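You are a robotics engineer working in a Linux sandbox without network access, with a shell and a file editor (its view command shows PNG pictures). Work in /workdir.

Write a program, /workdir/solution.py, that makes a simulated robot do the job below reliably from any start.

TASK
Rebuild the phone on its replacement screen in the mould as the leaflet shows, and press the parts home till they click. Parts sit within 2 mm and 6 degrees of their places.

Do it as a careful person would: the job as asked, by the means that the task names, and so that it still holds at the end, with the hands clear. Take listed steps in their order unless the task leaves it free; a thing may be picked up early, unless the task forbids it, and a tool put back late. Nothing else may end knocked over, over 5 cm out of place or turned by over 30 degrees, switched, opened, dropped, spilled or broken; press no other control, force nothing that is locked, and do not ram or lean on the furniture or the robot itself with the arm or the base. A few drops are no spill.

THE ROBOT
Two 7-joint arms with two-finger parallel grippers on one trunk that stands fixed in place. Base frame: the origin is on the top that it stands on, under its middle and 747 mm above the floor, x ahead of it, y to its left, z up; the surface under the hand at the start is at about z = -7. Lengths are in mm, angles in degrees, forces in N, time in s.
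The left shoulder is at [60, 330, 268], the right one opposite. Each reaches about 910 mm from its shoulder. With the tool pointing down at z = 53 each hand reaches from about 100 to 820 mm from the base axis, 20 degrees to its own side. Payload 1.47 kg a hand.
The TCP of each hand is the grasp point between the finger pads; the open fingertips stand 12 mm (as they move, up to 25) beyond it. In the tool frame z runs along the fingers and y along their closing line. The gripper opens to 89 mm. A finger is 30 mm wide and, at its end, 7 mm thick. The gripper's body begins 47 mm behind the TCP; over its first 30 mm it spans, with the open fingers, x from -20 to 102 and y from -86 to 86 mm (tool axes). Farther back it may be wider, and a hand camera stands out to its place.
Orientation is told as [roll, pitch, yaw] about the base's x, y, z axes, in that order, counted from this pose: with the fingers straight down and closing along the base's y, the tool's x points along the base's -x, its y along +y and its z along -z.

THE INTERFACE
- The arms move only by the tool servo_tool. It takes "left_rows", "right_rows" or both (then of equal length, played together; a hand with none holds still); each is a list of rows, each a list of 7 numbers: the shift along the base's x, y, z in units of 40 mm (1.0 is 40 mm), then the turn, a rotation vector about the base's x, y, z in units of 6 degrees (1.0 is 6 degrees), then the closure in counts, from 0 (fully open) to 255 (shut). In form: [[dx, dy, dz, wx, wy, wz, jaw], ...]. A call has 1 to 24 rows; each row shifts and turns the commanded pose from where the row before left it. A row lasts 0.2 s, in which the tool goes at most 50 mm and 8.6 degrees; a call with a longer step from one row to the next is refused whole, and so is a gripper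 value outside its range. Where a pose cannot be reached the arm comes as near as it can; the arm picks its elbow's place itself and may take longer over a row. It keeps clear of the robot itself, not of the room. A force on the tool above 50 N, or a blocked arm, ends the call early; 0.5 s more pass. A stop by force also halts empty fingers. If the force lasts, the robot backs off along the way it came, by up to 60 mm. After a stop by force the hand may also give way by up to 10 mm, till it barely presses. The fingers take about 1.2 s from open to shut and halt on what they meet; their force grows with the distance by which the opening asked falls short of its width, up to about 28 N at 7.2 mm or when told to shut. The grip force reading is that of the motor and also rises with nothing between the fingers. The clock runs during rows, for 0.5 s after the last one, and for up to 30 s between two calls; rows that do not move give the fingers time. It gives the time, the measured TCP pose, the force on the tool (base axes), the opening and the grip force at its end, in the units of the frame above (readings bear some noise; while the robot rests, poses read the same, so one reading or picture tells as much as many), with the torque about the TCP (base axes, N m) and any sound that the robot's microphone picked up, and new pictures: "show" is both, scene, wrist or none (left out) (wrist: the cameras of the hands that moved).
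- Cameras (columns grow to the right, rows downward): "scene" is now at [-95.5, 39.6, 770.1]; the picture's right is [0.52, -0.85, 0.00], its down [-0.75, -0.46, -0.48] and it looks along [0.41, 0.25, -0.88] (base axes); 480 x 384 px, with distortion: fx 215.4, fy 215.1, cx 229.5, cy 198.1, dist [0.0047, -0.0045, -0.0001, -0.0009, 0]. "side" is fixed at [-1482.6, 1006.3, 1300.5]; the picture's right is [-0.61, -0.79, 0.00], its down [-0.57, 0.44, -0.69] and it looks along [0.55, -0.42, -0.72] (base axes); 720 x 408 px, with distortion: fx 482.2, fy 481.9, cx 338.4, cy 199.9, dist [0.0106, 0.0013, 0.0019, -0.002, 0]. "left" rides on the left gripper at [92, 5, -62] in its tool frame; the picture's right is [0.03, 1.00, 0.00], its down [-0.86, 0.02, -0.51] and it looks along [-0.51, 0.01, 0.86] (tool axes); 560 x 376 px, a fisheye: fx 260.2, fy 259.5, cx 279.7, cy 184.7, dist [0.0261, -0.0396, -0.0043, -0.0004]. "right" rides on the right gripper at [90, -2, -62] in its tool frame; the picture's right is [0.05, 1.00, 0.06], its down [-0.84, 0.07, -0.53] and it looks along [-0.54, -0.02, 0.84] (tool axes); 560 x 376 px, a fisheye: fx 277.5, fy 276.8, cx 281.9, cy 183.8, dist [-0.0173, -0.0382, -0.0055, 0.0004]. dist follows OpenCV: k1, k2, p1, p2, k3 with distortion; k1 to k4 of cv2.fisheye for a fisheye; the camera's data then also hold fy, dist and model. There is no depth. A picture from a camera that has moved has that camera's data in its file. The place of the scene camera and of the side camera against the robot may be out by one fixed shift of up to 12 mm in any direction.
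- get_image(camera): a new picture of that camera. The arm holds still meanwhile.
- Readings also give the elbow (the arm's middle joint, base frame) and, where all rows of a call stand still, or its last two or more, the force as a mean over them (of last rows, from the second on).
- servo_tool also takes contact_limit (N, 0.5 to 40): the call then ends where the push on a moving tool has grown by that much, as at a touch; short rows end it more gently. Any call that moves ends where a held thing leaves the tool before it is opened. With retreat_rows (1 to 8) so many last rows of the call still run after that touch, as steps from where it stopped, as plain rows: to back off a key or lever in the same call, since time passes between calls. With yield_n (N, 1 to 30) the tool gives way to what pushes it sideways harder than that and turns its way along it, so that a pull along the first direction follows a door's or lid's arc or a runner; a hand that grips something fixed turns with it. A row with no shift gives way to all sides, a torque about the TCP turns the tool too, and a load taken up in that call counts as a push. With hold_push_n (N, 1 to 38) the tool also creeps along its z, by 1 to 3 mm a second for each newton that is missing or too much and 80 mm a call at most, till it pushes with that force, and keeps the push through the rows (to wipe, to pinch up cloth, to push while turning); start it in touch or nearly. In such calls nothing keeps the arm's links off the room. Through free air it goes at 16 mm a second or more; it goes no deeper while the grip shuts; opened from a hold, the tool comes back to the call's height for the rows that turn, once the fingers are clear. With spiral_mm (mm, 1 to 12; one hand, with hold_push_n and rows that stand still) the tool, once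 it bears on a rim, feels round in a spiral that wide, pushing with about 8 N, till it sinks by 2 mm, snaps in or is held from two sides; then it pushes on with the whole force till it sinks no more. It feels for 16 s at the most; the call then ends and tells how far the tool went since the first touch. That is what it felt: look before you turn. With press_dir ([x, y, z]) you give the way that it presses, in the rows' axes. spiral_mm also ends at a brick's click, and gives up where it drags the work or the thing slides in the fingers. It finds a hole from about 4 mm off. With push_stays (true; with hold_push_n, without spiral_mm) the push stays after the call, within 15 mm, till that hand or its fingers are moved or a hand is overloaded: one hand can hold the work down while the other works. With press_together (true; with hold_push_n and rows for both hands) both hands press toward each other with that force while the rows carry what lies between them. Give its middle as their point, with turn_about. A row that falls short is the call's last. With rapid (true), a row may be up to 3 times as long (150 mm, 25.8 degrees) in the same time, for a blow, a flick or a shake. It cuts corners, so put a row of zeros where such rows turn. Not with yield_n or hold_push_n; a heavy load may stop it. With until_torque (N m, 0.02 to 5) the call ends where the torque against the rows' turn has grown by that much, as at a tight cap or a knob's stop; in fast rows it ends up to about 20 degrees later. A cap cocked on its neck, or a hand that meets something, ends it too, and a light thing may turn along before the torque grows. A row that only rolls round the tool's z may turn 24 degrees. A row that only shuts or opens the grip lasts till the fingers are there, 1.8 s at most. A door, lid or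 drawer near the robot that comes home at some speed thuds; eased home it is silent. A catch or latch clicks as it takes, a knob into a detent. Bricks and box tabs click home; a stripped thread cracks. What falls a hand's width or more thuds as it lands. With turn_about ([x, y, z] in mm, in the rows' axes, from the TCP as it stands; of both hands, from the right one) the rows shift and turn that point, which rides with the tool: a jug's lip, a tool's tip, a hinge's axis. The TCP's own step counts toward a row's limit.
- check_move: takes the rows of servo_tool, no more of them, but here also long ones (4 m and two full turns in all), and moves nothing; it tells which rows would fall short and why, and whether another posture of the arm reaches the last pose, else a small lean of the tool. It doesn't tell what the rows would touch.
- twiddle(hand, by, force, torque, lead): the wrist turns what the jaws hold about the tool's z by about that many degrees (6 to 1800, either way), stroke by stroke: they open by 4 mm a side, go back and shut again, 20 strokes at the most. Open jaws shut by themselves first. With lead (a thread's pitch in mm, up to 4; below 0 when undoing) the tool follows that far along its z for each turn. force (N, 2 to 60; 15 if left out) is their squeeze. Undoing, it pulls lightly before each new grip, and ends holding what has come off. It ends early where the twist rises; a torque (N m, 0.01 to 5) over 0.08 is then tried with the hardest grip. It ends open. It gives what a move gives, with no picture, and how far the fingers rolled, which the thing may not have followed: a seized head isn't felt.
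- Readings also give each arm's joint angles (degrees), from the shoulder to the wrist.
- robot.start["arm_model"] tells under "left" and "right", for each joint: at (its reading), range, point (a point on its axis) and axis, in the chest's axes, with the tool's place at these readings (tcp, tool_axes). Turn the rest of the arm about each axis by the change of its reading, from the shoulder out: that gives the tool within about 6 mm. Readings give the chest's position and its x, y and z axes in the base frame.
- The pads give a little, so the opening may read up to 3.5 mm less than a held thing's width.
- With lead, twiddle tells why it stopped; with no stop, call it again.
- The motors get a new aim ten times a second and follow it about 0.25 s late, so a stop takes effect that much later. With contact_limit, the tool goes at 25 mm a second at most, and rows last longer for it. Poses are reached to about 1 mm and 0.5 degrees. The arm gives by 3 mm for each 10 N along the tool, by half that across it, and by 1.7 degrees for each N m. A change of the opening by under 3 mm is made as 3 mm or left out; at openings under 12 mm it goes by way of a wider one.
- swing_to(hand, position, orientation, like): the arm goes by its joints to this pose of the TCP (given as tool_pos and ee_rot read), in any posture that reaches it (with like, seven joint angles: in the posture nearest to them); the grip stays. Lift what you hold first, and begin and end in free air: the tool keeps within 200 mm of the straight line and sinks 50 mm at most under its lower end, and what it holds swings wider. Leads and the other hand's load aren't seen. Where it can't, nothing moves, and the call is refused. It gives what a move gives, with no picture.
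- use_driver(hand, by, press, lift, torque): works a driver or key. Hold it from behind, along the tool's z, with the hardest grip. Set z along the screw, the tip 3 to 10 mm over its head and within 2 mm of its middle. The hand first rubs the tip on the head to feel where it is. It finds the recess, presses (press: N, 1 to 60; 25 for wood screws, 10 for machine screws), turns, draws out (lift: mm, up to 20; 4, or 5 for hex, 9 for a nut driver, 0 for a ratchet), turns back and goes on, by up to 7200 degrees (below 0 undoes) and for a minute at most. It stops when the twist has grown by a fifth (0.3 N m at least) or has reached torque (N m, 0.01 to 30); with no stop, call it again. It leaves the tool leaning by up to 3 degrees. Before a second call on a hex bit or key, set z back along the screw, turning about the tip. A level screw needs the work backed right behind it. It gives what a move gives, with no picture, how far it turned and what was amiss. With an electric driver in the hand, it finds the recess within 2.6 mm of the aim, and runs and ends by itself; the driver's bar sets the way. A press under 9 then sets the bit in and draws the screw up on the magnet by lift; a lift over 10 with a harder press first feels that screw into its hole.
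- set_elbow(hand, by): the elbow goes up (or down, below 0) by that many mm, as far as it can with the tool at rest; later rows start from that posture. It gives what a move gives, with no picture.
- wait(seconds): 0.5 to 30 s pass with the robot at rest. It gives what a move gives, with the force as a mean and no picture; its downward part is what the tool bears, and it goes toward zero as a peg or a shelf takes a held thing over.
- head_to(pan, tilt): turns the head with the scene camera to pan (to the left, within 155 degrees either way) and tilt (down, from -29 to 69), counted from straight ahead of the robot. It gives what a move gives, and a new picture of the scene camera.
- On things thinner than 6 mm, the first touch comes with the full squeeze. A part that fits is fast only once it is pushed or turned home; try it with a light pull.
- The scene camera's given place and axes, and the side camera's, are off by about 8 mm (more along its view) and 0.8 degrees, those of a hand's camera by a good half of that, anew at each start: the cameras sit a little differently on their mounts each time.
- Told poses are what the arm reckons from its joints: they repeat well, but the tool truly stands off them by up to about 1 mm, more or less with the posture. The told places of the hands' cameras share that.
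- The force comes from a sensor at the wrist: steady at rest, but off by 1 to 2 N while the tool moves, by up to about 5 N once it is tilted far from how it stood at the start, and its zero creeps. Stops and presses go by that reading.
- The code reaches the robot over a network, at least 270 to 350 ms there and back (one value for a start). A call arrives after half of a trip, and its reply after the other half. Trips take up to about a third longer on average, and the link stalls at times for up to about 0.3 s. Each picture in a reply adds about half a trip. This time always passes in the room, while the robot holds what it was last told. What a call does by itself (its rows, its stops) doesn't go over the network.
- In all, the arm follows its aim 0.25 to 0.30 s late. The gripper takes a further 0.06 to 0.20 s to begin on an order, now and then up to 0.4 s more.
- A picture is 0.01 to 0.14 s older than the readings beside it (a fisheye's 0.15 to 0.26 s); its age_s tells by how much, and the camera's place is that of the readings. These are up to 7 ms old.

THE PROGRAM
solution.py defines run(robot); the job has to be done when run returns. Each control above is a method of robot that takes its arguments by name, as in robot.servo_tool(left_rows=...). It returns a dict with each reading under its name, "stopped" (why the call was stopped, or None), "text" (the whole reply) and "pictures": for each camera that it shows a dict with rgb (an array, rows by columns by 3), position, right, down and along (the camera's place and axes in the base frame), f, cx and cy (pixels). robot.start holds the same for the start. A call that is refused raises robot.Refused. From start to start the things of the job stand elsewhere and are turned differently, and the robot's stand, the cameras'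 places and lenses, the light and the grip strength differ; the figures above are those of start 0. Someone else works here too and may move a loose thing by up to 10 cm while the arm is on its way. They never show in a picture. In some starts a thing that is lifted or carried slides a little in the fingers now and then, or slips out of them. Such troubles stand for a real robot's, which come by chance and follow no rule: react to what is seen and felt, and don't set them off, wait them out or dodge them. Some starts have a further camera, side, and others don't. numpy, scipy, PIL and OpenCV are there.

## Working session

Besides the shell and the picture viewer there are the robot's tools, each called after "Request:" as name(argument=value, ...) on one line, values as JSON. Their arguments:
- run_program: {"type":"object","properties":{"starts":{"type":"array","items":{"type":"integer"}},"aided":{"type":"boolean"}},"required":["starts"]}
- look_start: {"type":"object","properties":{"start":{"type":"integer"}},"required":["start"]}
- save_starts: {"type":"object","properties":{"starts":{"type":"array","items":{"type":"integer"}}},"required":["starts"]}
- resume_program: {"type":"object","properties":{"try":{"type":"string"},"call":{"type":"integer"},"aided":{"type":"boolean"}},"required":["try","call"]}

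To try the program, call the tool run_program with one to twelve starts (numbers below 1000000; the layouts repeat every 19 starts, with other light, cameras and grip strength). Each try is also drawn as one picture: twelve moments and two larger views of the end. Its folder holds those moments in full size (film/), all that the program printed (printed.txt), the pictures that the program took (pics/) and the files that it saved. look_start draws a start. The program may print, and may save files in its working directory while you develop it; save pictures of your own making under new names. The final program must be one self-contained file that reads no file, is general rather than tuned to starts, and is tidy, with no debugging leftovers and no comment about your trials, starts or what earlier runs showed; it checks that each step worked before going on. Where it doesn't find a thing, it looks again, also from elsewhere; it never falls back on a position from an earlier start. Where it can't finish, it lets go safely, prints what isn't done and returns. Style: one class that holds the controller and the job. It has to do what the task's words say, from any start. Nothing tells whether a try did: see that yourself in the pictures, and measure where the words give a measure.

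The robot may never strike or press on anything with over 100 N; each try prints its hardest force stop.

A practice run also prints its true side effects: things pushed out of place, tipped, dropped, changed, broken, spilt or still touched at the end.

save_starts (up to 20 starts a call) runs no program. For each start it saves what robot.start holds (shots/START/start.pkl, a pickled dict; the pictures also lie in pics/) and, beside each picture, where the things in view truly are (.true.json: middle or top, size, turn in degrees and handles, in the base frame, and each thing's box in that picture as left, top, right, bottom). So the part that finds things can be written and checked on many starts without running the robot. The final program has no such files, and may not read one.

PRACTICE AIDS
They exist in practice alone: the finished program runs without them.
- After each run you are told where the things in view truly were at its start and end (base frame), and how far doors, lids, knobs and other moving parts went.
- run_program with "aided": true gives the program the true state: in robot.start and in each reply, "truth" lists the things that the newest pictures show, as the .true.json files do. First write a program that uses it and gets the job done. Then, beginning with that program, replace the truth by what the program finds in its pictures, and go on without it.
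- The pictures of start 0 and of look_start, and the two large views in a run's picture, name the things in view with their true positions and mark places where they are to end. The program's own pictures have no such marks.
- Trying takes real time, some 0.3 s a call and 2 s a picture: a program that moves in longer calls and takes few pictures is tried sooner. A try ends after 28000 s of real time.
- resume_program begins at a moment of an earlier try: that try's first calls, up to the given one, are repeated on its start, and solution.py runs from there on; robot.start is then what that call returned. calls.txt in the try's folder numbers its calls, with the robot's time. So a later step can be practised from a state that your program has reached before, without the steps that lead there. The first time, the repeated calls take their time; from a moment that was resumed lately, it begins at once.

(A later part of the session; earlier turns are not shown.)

```bash
cd /workdir && ls && wc -l src/*.py && cat build.sh && cat src/p0_head.py src/p1_models.py src/p1b_consts.py src/p2_helpers.py
```

```text
__pycache__
ba1.py
base.py
build.sh
cal9.pkl
d2.py
dev.py
e.py
e1.py
e2.py
e3.py
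e4.py
e5.py
e6.py
e7.py
e8.py
e9.py
e_collect.py
geo.py
lay.py
leafs.py
moulds.pkl
pics
rec.py
runs
sh.py
shots
solution.py
src
start0
summ.py
t1.py
t2.py
t3.py
t4.py
t5.py
t6.py
t7.py
t8.py
t9.py
v
x0.py
x1.py
   12 src/p0_head.py
  121 src/p1_models.py
   44 src/p1b_consts.py
   97 src/p2_helpers.py
  290 src/p3_vision.py
  207 src/p4_motion.py
  184 src/p5_find.py
  320 src/p6_job.py
 1275 total
#!/bin/bash
# build.sh [experiment.py]  -> solution.py
cd /workdir; if [ -n "$1" ]; then cat src/p*.py x0.py $1 > solution.py; else cat src/p*.py > solution.py; fi; python3 -m py_compile solution.py
"""Rebuilds a phone in its mould, part by part, as the leaflet shows.

Things are found by matching drawn models of them against the pictures of the
hand cameras. Lengths are in mm, angles in degrees and forces in N.
"""
from itertools import islice
from types import SimpleNamespace

import cv2
import numpy as np
from scipy.spatial.transform import Rotation

COLOURS = {
    "plate": (120, 120, 125), "pad": (42, 42, 42), "white": (185, 182, 172), "orange": (205, 105, 25),
    "steel": (150, 150, 145), "black": (32, 32, 32), "label": (175, 175, 175), "print": (95, 95, 95),
    "amber": (165, 100, 20), "green": (45, 90, 55), "copper": (205, 140, 105), "gold": (220, 180, 90),
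    "blue": (35, 50, 105), "navy": (55, 60, 80), "red": (150, 50, 35), "yellow": (215, 170, 45),
    "grey": (52, 52, 52), "tape": (36, 36, 36), "lens": (50, 65, 115), "brass": (95, 75, 40),
}
SHAPES = {
    "mould": [
        ("plate", -84.3, 84.3, -49.8, 49.8, -20, -12, 5),
        ("label", -30, 30, -47.5, -40.6, -12, -12, 0),
        ("print", -27.5, 27.5, -45.3, -42.8, -12, -12, 0),
        ("steel", -79, -73, -44.6, -38.6, -12, -11, 3),
        ("steel", -79, -73, 38.6, 44.6, -12, -11, 3),
        ("steel", 73, 79, -44.6, -38.6, -12, -11, 3),
        ("steel", 73, 79, 38.6, 44.6, -12, -11, 3),
        ("pad", -53.9, 53.9, -21.3, 21.3, -12, 0, 0),
        ("white", -52, -37.6, 29.2, 36.4, -12, 7.2, 1),
        ("white", -52, -37.6, -36.4, -29.2, -12, 7.2, 1),
        ("white", -67.8, -60.6, 11, 22.4, -12, 7.2, 1),
        ("white", -67.8, -60.6, -22.4, -11, -12, 7.2, 1),
        ("orange", 37.6, 52, 29.2, 36.4, -12, 7.2, 1),
        ("orange", 37.6, 52, -36.4, -29.2, -12, 7.2, 1),
        ("orange", 60.6, 67.8, 11, 22.4, -12, 7.2, 1),
        ("orange", 60.6, 67.8, -22.4, -11, -12, 7.2, 1),
    ],
    "screen": [
        ("black", -60, 60, -28.5, 28.5, 0, 1.6, 7.5),
        ("steel", -59.7, 59.7, -28.2, 28.2, 1.6, 2.1, 7.2),
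        ("tape", -57.3, -50.7, -19.3, 19.3, 2.1, 2.1, 0),
        ("amber", -53, 21, -16.4, -7.5, 2.1, 2.1, 0),
        ("tape", 21, 28.5, -17.3, -7, 2.1, 2.1, 0),
        ("label", -9.5, 19, 6.5, 21, 2.1, 2.1, 0),
        ("print", -5.7, 14.5, 9.5, 18.3, 2.1, 2.1, 0),
    ],
    "frame": [
        ("black", -60, 60, -28.5, 28.5, 0, 1.2, 7.5),
        ("steel", -59, 59, -27.5, 27.5, 1.2, 1.2, 6.5),
        ("tape", -25, 5.6, 9.4, 18.6, 1.2, 1.2, 0),
        ("tape", -28.9, 1.8, -18.6, -9.4, 1.2, 1.2, 0),
        ("amber", -35.8, 22.3, -3.3, 3.3, 1.2, 1.2, 0),
        ("black", -60, 60, -28.5, 28.5, 1.2, 2.4, 7.5, 1.0),
        ("black", -37.7, -36.5, -26, 26, 1.2, 3.5, 0),
        ("black", 22.9, 24.1, -26, 26, 1.2, 3.5, 0),
        ("black", -36.5, -24.5, 24, 25, 1.2, 3.5, 0),
        ("black", -36.5, -24.5, -25, -24, 1.2, 3.5, 0),
        ("black", 10.8, 22.9, 24, 25, 1.2, 3.5, 0),
        ("black", 10.8, 22.9, -25, -24, 1.2, 3.5, 0),
        ("black", -53.2, -40.4, -26.4, -13.6, 1.2, 2.3, 6.4, 0.8),
        ("black", -56.5, -38.9, -12.8, -12, 1.2, 2.3, 0),
        ("black", 43.7, 44.5, -8, 27, 1.2, 2.3, 0),
        ("black", 44.5, 53.5, 22.4, 23.2, 1.2, 2.3, 0),
        ("black", 44.5, 56.5, 9.7, 10.5, 1.2, 2.3, 0),
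        ("black", 56.3, 57.1, 10, 20.5, 1.2, 2.3, 0),
        ("black", 44.5, 56.4, 7.5, 8.3, 1.2, 2.3, 0),
        ("black", 44.5, 56.4, -8.3, -7.5, 1.2, 2.3, 0),
        ("black", 47.1, 47.9, -7.5, 7.5, 1.2, 2.3, 0),
        ("black", 55.6, 56.4, -7.5, 7.5, 1.2, 2.3, 0),
    ],
    "main board": [
        ("green", -15.6, 3, -25.5, 25.5, 0, 1.2, 0.5),
        ("green", 2, 15.6, -23.4, -9.1, 0, 1.2, 0.5),
        ("steel", -13.9, 0.9, 4, 20, 1.2, 2.2, 0),
        ("copper", -12.9, 0.1, -12, 1, 1.2, 2.2, 0),
        ("grey", 5.4, 13.1, -20.2, -12.4, 1.2, 1.8, 0),
        ("grey", -10.8, -2, -21.2, -17.3, 1.2, 1.8, 0),
        ("gold", -8.2, -4.5, -21, -17.4, 1.8, 1.8, 0),
    ],
    "camera": [
        ("brass", -5.35, 5.35, -5.35, 5.35, 0, 1.2, 0.5),
        ("grey", -5.35, 5.35, -5.35, 5.35, 1.2, 3.2, 0.5),
        ("pad", -3.7, 3.7, -3.7, 3.7, 3.2, 4.4, 3.7),
        ("lens", -2.2, 2.2, -2.2, 2.2, 4.4, 4.4, 2.2),
    ],
    "earpiece": [
        ("steel", -3.5, 3.5, -6.75, 6.75, 0, 3, 0.7),
        ("red", -2, 2, -5, 5, 3, 3, 0),
    ],
    "socket board": [
        ("blue", -8.6, 8.6, -17.4, 17.4, 0, 1.2, 0.7),
        ("steel", -8.8, -1, -10.5, -1.6, 1.2, 2.1, 0),
        ("grey", 3, 6.8, 2.4, 12.4, 1.2, 1.9, 0),
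        ("gold", 3.8, 6, 2.9, 11.8, 1.9, 1.9, 0),
        ("label", -3.3, -1.7, 9.1, 10.1, 1.2, 1.2, 0),
        ("label", -6.5, -4.9, 5.7, 6.7, 1.2, 1.2, 0),
        ("label", -3.3, -1.7, 2.2, 3.2, 1.2, 1.2, 0),
    ],
    "motor": [
        ("steel", -4.85, 4.85, -4.85, 4.85, 0, 3.2, 4.85),
        ("yellow", -3.7, 3.7, -3.7, 3.7, 3.2, 3.2, 3.7),
    ],
    "loudspeaker": [
        ("grey", -8.6, 8.6, -16.4, 16.4, 0, 2.8, 1.2),
        ("label", -6.2, 6.2, -2.1, 14.2, 2.8, 2.8, 0),
        ("label", -6.2, 6.2, -13.7, -9.1, 2.8, 2.8, 0),
    ],
    "battery": [
        ("steel", -29, 29, -23.2, 23.2, 0, 4.3, 1.2),
        ("navy", 17.3, 28.5, -22.7, 22.7, 4.3, 4.3, 0),
        ("gold", 25, 29, 2.3, 12, 4.3, 4.3, 0),
        ("label", -26, 6, -19.7, -9.9, 4.3, 4.3, 0),
        ("print", -22.5, 2, -17, -12, 4.3, 4.3, 0),
        ("print", -25.6, -1, 4.9, 8.1, 4.3, 4.3, 0),
        ("print", -25.6, -3.8, 13.9, 17.2, 4.3, 4.3, 0),
    ],
    "shield": [
        ("steel", -9.1, 4.9, -25.2, 25.2, 0, 1.5, 0.7),
        ("grey", 4.9, 9.1, -25.2, 25.2, 0, 1.5, 0),
        ("gold", -5, -2.4, 20, 22.6, 1.5, 1.5, 1.3),
        ("gold", -5, -2.4, -22.6, -20, 1.5, 1.5, 1.3),
        ("print", -6.3, -5.7, -16.5, 16.5, 1.5, 1.5, 0),
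        ("print", 1.4, 2, -16.5, 16.5, 1.5, 1.5, 0),
    ],
    "cover": [
        ("blue", -60, 60, -28.5, 28.5, 0, 4.1, 7.5),
        ("black", 42.5, 55.8, 1.8, 23.5, 4.1, 4.4, 5),
        ("steel", 45.7, 54.1, 12.8, 21.2, 4.4, 4.4, 4.2),
        ("navy", 47.2, 52.6, 14.3, 19.7, 4.4, 4.4, 2.7),
        ("white", 47.2, 51.4, 4.5, 8.7, 4.4, 4.4, 2.1),
    ],
}
SEATS = {
    "mould": (0, 0, 0), "screen": (0, 0, 0), "frame": (0, 0, 2.1), "main board": (40.2, 0, 3.3),
    "camera": (50.4, 16.4, 3.3), "earpiece": (51.7, 0, 3.3), "socket board": (-47.3, 5.8, 3.3),
    "motor": (-46.8, -20, 3.3), "loudspeaker": (-47.3, 5.8, 5.4), "battery": (-6.8, 0, 3.3),
    "shield": (33.9, 0, 5.5), "cover": (0, 0, 5.4),
}
ORDER = ("screen", "frame", "main board", "camera", "earpiece", "socket board", "motor", "loudspeaker",
         "battery", "shield", "cover")
UNCLIPPED = ("screen", "earpiece", "motor")
SYMMETRY = {"camera": 90, "earpiece": 180, "motor": 1}

# The tool's yaw and place on a part, the width between the pads, and how far the tips go under the part's bottom.
GRIPS = {
    "screen": [(0, x, 0, 57, 3) for x in (0, -18, 18)],
    "frame": [(0, x, 0, 57, 1.7) for x in (0, -18, 18)],
    "main board": [(0, -15, 0, 51, 1.7), (90, -6.3, 9, 18.6, 1.7)],
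    "camera": [(0, 0, 0, 10.7, 0.4), (90, 0, 0, 10.7, 0.4)],
    "earpiece": [(90, 0, -4, 7, 0.3), (0, 0, 0, 13.5, 0.3)],
    "socket board": [(90, 0, 0, 17.2, 1.7), (0, 0, 0, 34.8, 1.7)],
    "motor": [(90, 0, 7, 9.7, 0.3), (0, 0, 0, 9.7, 0.3)],
    "loudspeaker": [(0, 0, 0, 32.8, 0.7), (90, 0, 0, 17.2, 0.7)],
    "battery": [(0, 0, 0, 46.4, -0.3), (90, 0, 0, 58, -0.3)],
    "shield": [(90, 0, -4, 18.2, 1.5), (0, -8, 0, 50.4, 1.5)],
    "cover": [(0, x, 0, 57, 0.8) for x in (0, -18, 18)],
}
# The yaw and the place of the shut fingers where they press a part and miss its neighbours.
PRESSES = {
    "frame": (0, -6, 0), "main board": (90, -6, 0), "camera": (0, -8, 0), "earpiece": (0, -10, 0),
    "socket board": (90, 0, 0), "motor": (90, 0, 8), "loudspeaker": (90, 0, 0), "shield": (90, 0, 0),
}

# Heights over the mould's pad.
MAT, PLATE, PEDESTAL, HOVER, CARRY = -21.0, -12.0, -6.5, 12.0, 20.0

HANDS = ("left", "right")
OTHER = {"left": "right", "right": "left"}
SIDE = {"left": 1, "right": -1}
FULL_OPENING = 88.8
FINGER_WIDTH, FINGER_END = 30.0, 7.0
WRIST_HEIGHT, NEAREST, ROOMY, FARTHEST = 225.0, 170.0, 215.0, 715.0
MOUNT_SPREAD = (6.0, 6.0, 6.0, 0.5, 0.5, 0.5)
ARM_WOBBLE = (0.15, 0.15, 0.15, 0.06, 0.06, 0.06, 0.0)
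LIKE, VERY_LIKE = 0.55, 0.75
LIGHT_PRESS, FULL_PRESS = 8.0, 37.0


def wrap(angle, period=360.0):
    return (angle + period / 2) % period - period / 2


def unit(vector):
    return vector / np.linalg.norm(vector)


def turn(rotation_vector):
    return Rotation.from_rotvec(rotation_vector, degrees=True).as_matrix()


def pose_at(position, yaw=0.0, axes=None):
    """A 4 x 4 pose from a position and either a yaw or a matrix of axes."""
    pose = np.eye(4)
    pose[:3, :3] = turn([0, 0, yaw]) if axes is None else axes
    pose[:3, 3] = position
    return pose


def carry(pose, points):
    return np.asarray(points, float) @ pose[:3, :3].T + pose[:3, 3]


def yaw_of(pose):
    return float(np.degrees(np.arctan2(pose[1, 0] - pose[0, 1], pose[0, 0] + pose[1, 1])))


def tilt_of(pose):
    return float(np.degrees(np.arccos(np.clip(pose[2, 2], -1, 1))))


def between(start, end):
    """The shift and the rotation vector that take one pose to another, in the axes of the first."""
    step = np.linalg.inv(start) @ end
    return np.r_[step[:3, 3], Rotation.from_matrix(step[:3, :3]).as_rotvec(degrees=True)]


def moved(pose, twist):
    return pose @ pose_at(twist[:3], axes=turn(twist[3:6]))


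def raised(pose, height):
    return pose_at((0, 0, height)) @ pose


def blur(image, sigma):
    return cv2.GaussianBlur(image, (0, 0), sigma)


def tones(image):
    """Brightness and two colour contrasts, on a scale that treats dark and bright parts alike."""
    mix = np.array([[0.33, 0.34, 0.33], [0.8, -0.8, 0.0], [-0.35, -0.35, 0.7]], np.float32)
    return cv2.transform(np.sqrt(np.maximum(image, 0) + 4).astype(np.float32), mix)


def outline(x0, x1, y0, y1, radius):
    """The corners of a rectangle with rounded corners."""
    radius = min(radius, (x1 - x0) / 2, (y1 - y0) / 2)
    centres = [(x1 - radius, y1 - radius), (x0 + radius, y1 - radius),
               (x0 + radius, y0 + radius), (x1 - radius, y0 + radius)]
    arc = np.linspace(0, np.pi / 2, 1 if radius <= 0 else 3 if radius < 2 else 6)
    return np.array([(x + radius * np.cos(a + k * np.pi / 2), y + radius * np.sin(a + k * np.pi / 2))
                     for k, (x, y) in enumerate(centres) for a in arc])


def at_height(corners, z):
    return np.c_[corners, np.full(len(corners), z)]


def lattice(low, high, counts):
    """Points that fill a box."""
    return np.stack(np.meshgrid(*map(np.linspace, low, high, counts)), -1).reshape(-1, 3)


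class PhoneBuilder:
    """The controller of the robot and the job that it does."""

    def __init__(self, robot):
        self.robot = robot
        self.reading = robot.start
        self.aim = {hand: self.tool(hand) for hand in HANDS}
        self.jaw = {hand: 0 for hand in HANDS}
        self.scale = 1.0
        self.mount = {camera: np.eye(4) for camera in HANDS + ("scene",)}
        self.models = {}
        self.mould = {}
        self.phone = np.eye(4)
        self.places = {}
        self.seated = []
        self.tried = []
        self.clicked = False
        self.working = HANDS[0]
        self.records = []  # DEV
        self.drift = []  # DEV
```

```bash
cd /workdir && cat src/p3_vision.py
```

```text
    # ---- Cameras ----

    def make_shot(self, camera, picture, tool=None, opening=0.0):
        """A picture with all that is needed to measure in it."""
        axes = np.array([picture["right"], picture["down"], picture["along"]], float).T
        told = pose_at(picture["position"], axes=Rotation.from_matrix(axes).as_matrix())
        shot = SimpleNamespace(camera=camera, lens=picture, told=told, tool=tool, opening=opening,
                               rgb=np.asarray(picture["rgb"], np.float32), blurred={})
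        shot.clear = self.clear_pixels(shot)
        return shot

    def eye(self, shot):
        return shot.told @ self.mount[shot.camera]

    def project(self, shot, points):
        """The pixels at which points of the base frame show."""
        eye, lens = self.eye(shot), shot.lens
        x, y, z = np.moveaxis((points - eye[:3, 3]) @ eye[:3, :3], -1, 0)
        k = lens["dist"]
        if lens["model"] == "fisheye":
            r = np.hypot(x, y) + 1e-9
            angle = np.arctan2(r, z)
            a2 = np.minimum(angle, 1.2) ** 2
            gain = angle * (1 + a2 * (k[0] + a2 * (k[1] + a2 * (k[2] + a2 * k[3])))) / r
            u, v = gain * x, gain * y
        else:
            x, y = x / np.maximum(z, 1.0), y / np.maximum(z, 1.0)
            r2 = np.minimum(x * x + y * y, 4.0)
            gain = 1 + r2 * (k[0] + r2 * (k[1] + r2 * k[4]))
            u = gain * x + 2 * k[2] * x * y + k[3] * (r2 + 2 * x * x)
            v = gain * y + 2 * k[3] * x * y + k[2] * (r2 + 2 * y * y)
        return np.stack([lens["f"] * u + lens["cx"], lens["fy"] * v + lens["cy"]], -1)

    def clear_pixels(self, shot):
        """1 where a picture shows the room, 0 where it shows the gripper or the rim of the lens."""
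        clear = np.zeros(shot.rgb.shape[:2], np.uint8)
        clear[2:-2, 2:-2] = 1
        if shot.tool is None:
            return clear
        rows, columns = np.indices(clear.shape)
        clear[np.hypot(columns - shot.lens["cx"], rows - shot.lens["cy"]) > 0.475 * clear.shape[1]] = 0
        slack = 7.0 if np.allclose(self.mount[shot.camera], np.eye(4)) else 0.8
        tip, half = -self.tip_length(shot.opening), shot.opening / 2
        boxes = [(20, -60, 60, 44, 60)]
        for reach, thick, low, high in ((15, 7, 0, 12), (15, 13, 12, 30), (19, 32, 30, 70)):
            boxes += [(reach, half, half + thick, tip + low, tip + high),
                      (reach, -half - thick, -half, tip + low, tip + high)]
        for reach, y0, y1, z0, z1 in boxes:
            self.blank(clear, shot, shot.tool, np.array([-reach, y0, z0]) - slack, np.array([reach, y1, z1]) + slack)
        return clear

    def blank(self, clear, shot, pose, low, high):
        """Takes the pixels that show a box out of the clear view."""
        pixels = self.project(shot, carry(pose, lattice(low, high, (5, 5, 2))))
        cv2.fillConvexPoly(clear, cv2.convexHull(np.rint(pixels).astype(np.int32)), 0)

    def without(self, shot, name, pose):
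        """A picture less what a part hides in it."""
        rest = SimpleNamespace(**{**vars(shot), "clear": shot.clear.copy()})
        corners = self.model(name).corners * self.scale
        self.blank(rest.clear, shot, pose, corners.min(0) - 1.5, corners.max(0) + 1.5)
        return rest

    @staticmethod
    def tip_length(opening):
        """How far the fingertips stand beyond the TCP; they swing on links 55 mm long."""
        return float(np.sqrt(55.0 ** 2 - (opening / 2 - 8.9) ** 2)) - 30.0

    def sample(self, shot, points, coarse=1):
        """The colours that a picture shows at a grid of points, and where they are in clear view."""
        if coarse not in shot.blurred:
            shot.blurred[coarse] = blur(shot.rgb, 0.7 * coarse) if coarse > 1 else shot.rgb
        pixels = self.project(shot, points).astype(np.float32)
        colours = cv2.remap(shot.blurred[coarse], pixels, None, cv2.INTER_LINEAR, borderMode=cv2.BORDER_REPLICATE)
        return colours, cv2.remap(shot.clear, pixels, None, cv2.INTER_NEAREST).astype(np.float32)

    # ---- Drawn models ----

    def model(self, *names):
        """The convex slabs that draw one thing, or several as they sit together in the mould."""
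        if names in self.models:
            return self.models[names]
        slabs, paints = [], []
        for name in names:
            shift = SEATS[name] if len(names) > 1 else (0, 0, 0)
            for colour, x0, x1, y0, y1, z0, z1, radius, *wall in SHAPES[name]:
                pieces = [outline(x0, x1, y0, y1, radius)]
                if wall:
                    outer, w = pieces[0], wall[0]
                    inner = outline(x0 + w, x1 - w, y0 + w, y1 - w, radius - w)
                    pieces = [np.array([outer[k - 1], outer[k], inner[k], inner[k - 1]]) for k in range(len(outer))]
                if (name, colour) not in paints:
                    paints.append((name, colour))
                levels = np.linspace(z0, z1, int((z1 - z0) / 3) + 2)
                slabs += [SimpleNamespace(corners=np.r_[at_height(piece, high), at_height(piece, low)] + shift,
                                          paint=paints.index((name, colour)), capped=high == z1, thick=high > low)
                          for low, high in zip(levels, levels[1:]) for piece in pieces]
        slabs.sort(key=lambda slab: round(slab.corners[0, 2], 3))
        corners = np.concatenate([slab.corners for slab in slabs])
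        face = np.median([slab.corners[0, 2] for slab in slabs if slab.capped])
        colours = np.array([np.multiply(COLOURS[colour], shade) for _, colour in paints for shade in (1, 0.55)])
        boxes = np.array([(slab.corners.min(0), slab.corners.max(0)) for slab in slabs if slab.capped])
        self.models[names] = SimpleNamespace(slabs=slabs, corners=corners, face=face, boxes=boxes,
                                             colours=colours.astype(np.float32))
        return self.models[names]

    @staticmethod
    def paint(canvas, model, pixels, first=1):
        """Draws the numbers of a model's paints, from the lowest slab up, given the pixels of its corners."""
        pixels = np.rint(np.clip(pixels, -4000, 8000) * 16).astype(np.int32)
        start = 0
        for slab in model.slabs:
            corners = pixels[start:start + len(slab.corners)]
            start += len(corners)
            if slab.thick:
                cv2.fillConvexPoly(canvas, cv2.convexHull(corners), first + 2 * slab.paint + 1, cv2.LINE_8, 4)
            if slab.capped:
                cv2.fillConvexPoly(canvas, corners[:len(corners) // 2], first + 2 * slab.paint, cv2.LINE_8, 4)

    def compare(self, shot, model, pose, coarse=1, backdrop=None):
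        """Draws a model where the picture should show it, and tells how it would have to move to match.

        Gives the normal equations of a shift, a turn and a growth (in percent) of the model, and its
        likeness to the picture. A backdrop is a further (model, pose) that lies under it and stays put.
        """
        eye = self.eye(shot)[:3, 3]
        along = unit(pose[:3, 3] - eye)
        right = unit(pose[:3, 0] - along * (along @ pose[:3, 0]))
        axes = np.array([right, np.cross(along, right), along]).T
        focal, fine = shot.lens["f"] / coarse, 4

        def flatten(points):
            local = (points - eye) @ axes
            return focal * local[..., :2] / np.maximum(local[..., 2:], 20.0)

        corners = flatten(carry(pose, model.corners * self.scale))
        origin = np.floor(np.maximum(corners.min(0), -1.2 * focal)) - 8
        width, height = (np.minimum(corners.max(0), 1.2 * focal) + 9 - origin).astype(int)
        columns, rows = np.meshgrid(np.arange(width) + origin[0], np.arange(height) + origin[1])
        rays = np.dstack([columns, rows, np.full_like(rows, focal)]) @ axes.T
        seen, clear = self.sample(shot, eye + rays, coarse)

        canvas = np.zeros((height * fine, width * fine), np.uint8)
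        colours = model.colours
        if backdrop:
            behind = flatten(carry(backdrop[1], backdrop[0].corners * self.scale))
            self.paint(canvas, backdrop[0], (behind - origin + 0.5) * fine - 0.5, 1 + len(colours))
            colours = np.r_[colours, backdrop[0].colours]
        self.paint(canvas, model, (corners - origin + 0.5) * fine - 0.5)
        used = np.flatnonzero(np.bincount(canvas[::2, ::2].ravel())[1:])
        shares = np.dstack([blur(cv2.resize(cv2.compare(canvas, int(k) + 1, cv2.CMP_EQ), (width, height),
                                            interpolation=cv2.INTER_AREA).astype(np.float32) / 255, 0.95)
                            for k in used])
        own = shares[..., used < len(model.colours)].sum(-1)
        weight = clear * (own > 0.03)
        result = SimpleNamespace(normal=np.zeros((7, 7)), pull=np.zeros(7), likeness=0.0,
                                 visible=float((own * clear).sum() / (own.sum() + 1e-6)))
        if (own * clear).sum() < 12:
            return result

        bare = np.clip(1 - shares.sum(-1), 0, 1)
        outside = clear * (bare > 0.97) + np.float32(1e-5)
        room = blur(seen * outside[..., None], 2.0) * (bare / blur(outside, 2.0))[..., None]
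        table = (shares * clear[..., None]).reshape(-1, len(used))
        moments, sums = table.T @ table, table.T @ (seen - room).reshape(-1, 3)
        nominal = colours[used]
        nominal = nominal * (nominal * sums).sum(0) / (nominal * (moments @ nominal)).sum(0)
        fitted = np.linalg.solve(moments + 3 * np.eye(len(used)), sums + 3 * nominal).astype(np.float32)
        drawn = shares @ fitted + room
        light = blur((seen * drawn).sum(-1) * clear + 1, 6.0) / blur((drawn * drawn).sum(-1) * clear + 1, 6.0)
        drawn *= light[..., None]

        def detail(image):
            smooth = blur(image * clear[..., None], 3.5) / (blur(clear, 3.5)[..., None] + 1e-4)
            return (image - smooth)[weight > 0]

        a, b = detail(tones(blur(seen, 0.7))), detail(tones(blur(shares @ nominal + room, 0.7)))
        result.likeness = float((a * b).sum() / np.sqrt((a * a + 0.05 * b * b).sum() * (b * b).sum() + 1e-6))
        result.seen, result.drawn, result.clear, result.fitted = seen, drawn, clear, (used, fitted, np.diag(moments))  # DEV

        error = detail(drawn - seen)
        slopes = np.stack([detail(cv2.Sobel(drawn, -1, dx, 1 - dx, ksize=1) / 2) for dx in (1, 0)], -1)
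        strength = (slopes ** 2).sum((1, 2))
        misfit = (error ** 2).sum(-1)
        noise = float((misfit * strength).sum() / (strength.sum() + 1e-6)) + 4.0
        result.cost = float(np.sqrt(misfit + 100).sum() - 10 * len(misfit))  # DEV
        result.error = (seen - drawn, flatten, origin, eye, axes, focal)  # DEV
        keep = strength > 0.15 * strength.mean()
        trust = 1 / (noise + 0.7 * misfit[keep]) / 20

        inverse = np.linalg.inv(pose)
        start, ways = carry(inverse, eye), rays[weight > 0][keep] @ pose[:3, :3]
        points = start + ways * ((model.face * self.scale - start[2]) / np.minimum(ways[:, 2], -1.0))[:, None]
        motions = [np.broadcast_to(axis, points.shape) for axis in np.eye(3)]
        motions += [np.cross(np.radians(axis), points) for axis in np.eye(3)] + [points / 100]
        here = flatten(carry(pose, points))
        flow = np.stack([(flatten(carry(pose, points + 0.01 * motion)) - here) * 100 for motion in motions], -1)
        jacobian = (slopes[keep] @ flow).reshape(-1, 7)
        weighted = jacobian * np.repeat(trust, 3)[:, None]
        result.normal, result.pull = weighted.T @ jacobian, weighted.T @ error[keep].ravel()
        return result

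    def fit(self, shots, model, guess, spread, levels=(3, 2, 1), backdrop=None, calibrate=False, resize=False,
            start=None):
        """The pose near a guess at which a model best matches some pictures.

        spread tells how far the guess may be off, along and about the model's axes. With calibrate the
        place of the camera on its hand is fitted as well, with resize the size of the phone.
        """
        pose, camera = (guess if start is None else start).copy(), shots[0].camera
        spreads = np.r_[spread, 3.0 if resize else 1e-4, MOUNT_SPREAD if calibrate else np.full(6, 1e-4)]
        wobble = np.diag(np.square(ARM_WOBBLE)) * (len(shots) > 1)
        for coarse in levels:
            for _ in range(8):
                normal = np.diag(spreads ** -2.0)
                offsets = np.r_[between(guess, pose), 100 * (self.scale - 1) * resize,
                                between(np.eye(4), self.mount[camera]) * calibrate]
                pull = -normal @ offsets
                matches = [self.compare(shot, model, pose, coarse, backdrop) for shot in shots]
                for shot, match in zip(shots, matches):
                    seen_from = np.linalg.inv(self.eye(shot)) @ pose
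                    link = np.eye(7, 13)
                    for k, nudge in enumerate(np.eye(6) * 0.01):
                        link[:6, 7 + k] = 100 * between(seen_from, moved(np.eye(4), -nudge) @ seen_from)
                    softened = np.linalg.inv(np.eye(7) + match.normal @ wobble)
                    normal += link.T @ softened @ match.normal @ link
                    pull += link.T @ softened @ match.pull
                step = np.linalg.solve(normal, pull)
                pose = moved(pose, step[:6])
                if resize:
                    self.scale *= 1 + step[6] / 100
                if calibrate:
                    self.mount[camera] = moved(self.mount[camera], step[7:])
                if np.abs(step).max() < 0.04 * coarse ** 2:
                    break
        visible = np.array([match.visible for match in matches])
        likeness = float(visible @ [match.likeness for match in matches] / (visible.sum() + 1e-6))
        return SimpleNamespace(pose=pose, likeness=likeness, visible=float(visible.max()),
                               matches=matches,  # DEV
                               doubt=np.sqrt(np.diag(np.linalg.inv(normal))[:6]))

    def search(self, shot, name, centre, radius, count=3):
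        """Level poses, within a radius of a centre, at which a picture looks most like a thing."""
        model = self.model(name)
        corners = model.corners[:, :2] * self.scale
        length = np.ptp(corners, axis=0).max()
        pixel = np.linalg.norm(self.eye(shot)[:3, 3] - centre) / shot.lens["f"]
        cell = max(length / 44, 0.8 * pixel, 0.7)
        half = np.ceil(np.abs(corners).max(0) / cell + (0 if name == "mould" else 2)).astype(int)
        canvas = np.zeros(4 * (2 * half[::-1] + 1), np.uint8)
        self.paint(canvas, model, (corners / cell + half + 0.5) * 4 - 0.5)

        reach = int(radius / cell)
        size = reach + int(np.hypot(*half)) + 1
        across = np.arange(-size, size + 1) * cell
        grid = np.dstack([*np.meshgrid(across, across), np.full((len(across),) * 2, model.face)]) + centre
        seen, clear = self.sample(shot, grid, max(1, int(cell / pixel)))
        if not clear.any():
            return []
        grounds = [COLOURS["grey"], np.median(seen[clear > 0], axis=0)]
        seen = tones(np.where(clear[..., None] > 0, blur(seen, 0.6), grounds[1]))
        stamps = [tones(blur(cv2.resize(np.r_[[ground], model.colours].astype(np.float32)[canvas],
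                                        tuple(2 * half + 1), interpolation=cv2.INTER_AREA),
                             float(np.hypot(0.6, pixel / cell)))) for ground in grounds]
        rows, columns = np.indices((2 * reach + 1,) * 2) - reach
        beyond = np.hypot(rows, columns) > reach
        peaks = []
        for yaw in np.arange(0, SYMMETRY.get(name, 360), np.clip(300 * cell / length, 7.5, 22.5)):
            axes = turn([0, 0, yaw])[:2, :2]
            warp = np.c_[axes, size - axes @ (reach + half)]
            view = cv2.warpAffine(seen, warp, tuple(2 * (reach + half) + 1),
                                  flags=cv2.INTER_LINEAR | cv2.WARP_INVERSE_MAP, borderMode=cv2.BORDER_REPLICATE)
            window = tuple(2 * half + 1)
            energy = cv2.blur(view * view, window) - cv2.blur(view, window) ** 2
            energy = energy[half[1]:-half[1], half[0]:-half[0]].sum(-1) * np.prod(window)
            for stamp in stamps:
                stamp = stamp - stamp.mean((0, 1))
                own = float((stamp ** 2).sum())
                score = cv2.matchTemplate(view, stamp, cv2.TM_CCORR) / np.sqrt(own * (np.abs(energy) + 0.1 * own))
                score[beyond] = 0
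                top = (score == cv2.dilate(score, np.ones((9, 9)))) & (score > 0.3)
                peaks += [(value, centre + np.r_[axes @ (column, row) * cell, 0], yaw)
                          for value, column, row in sorted(zip(score[top], columns[top], rows[top]))[-count:]]
        found = []
        for value, position, yaw in sorted(peaks, key=lambda peak: -peak[0]):
            if len(found) < count and all(np.linalg.norm(position - other.pose[:3, 3]) > length / 3
                                          for other in found):
                found.append(SimpleNamespace(pose=pose_at(position, yaw), score=float(value)))
        return found
```

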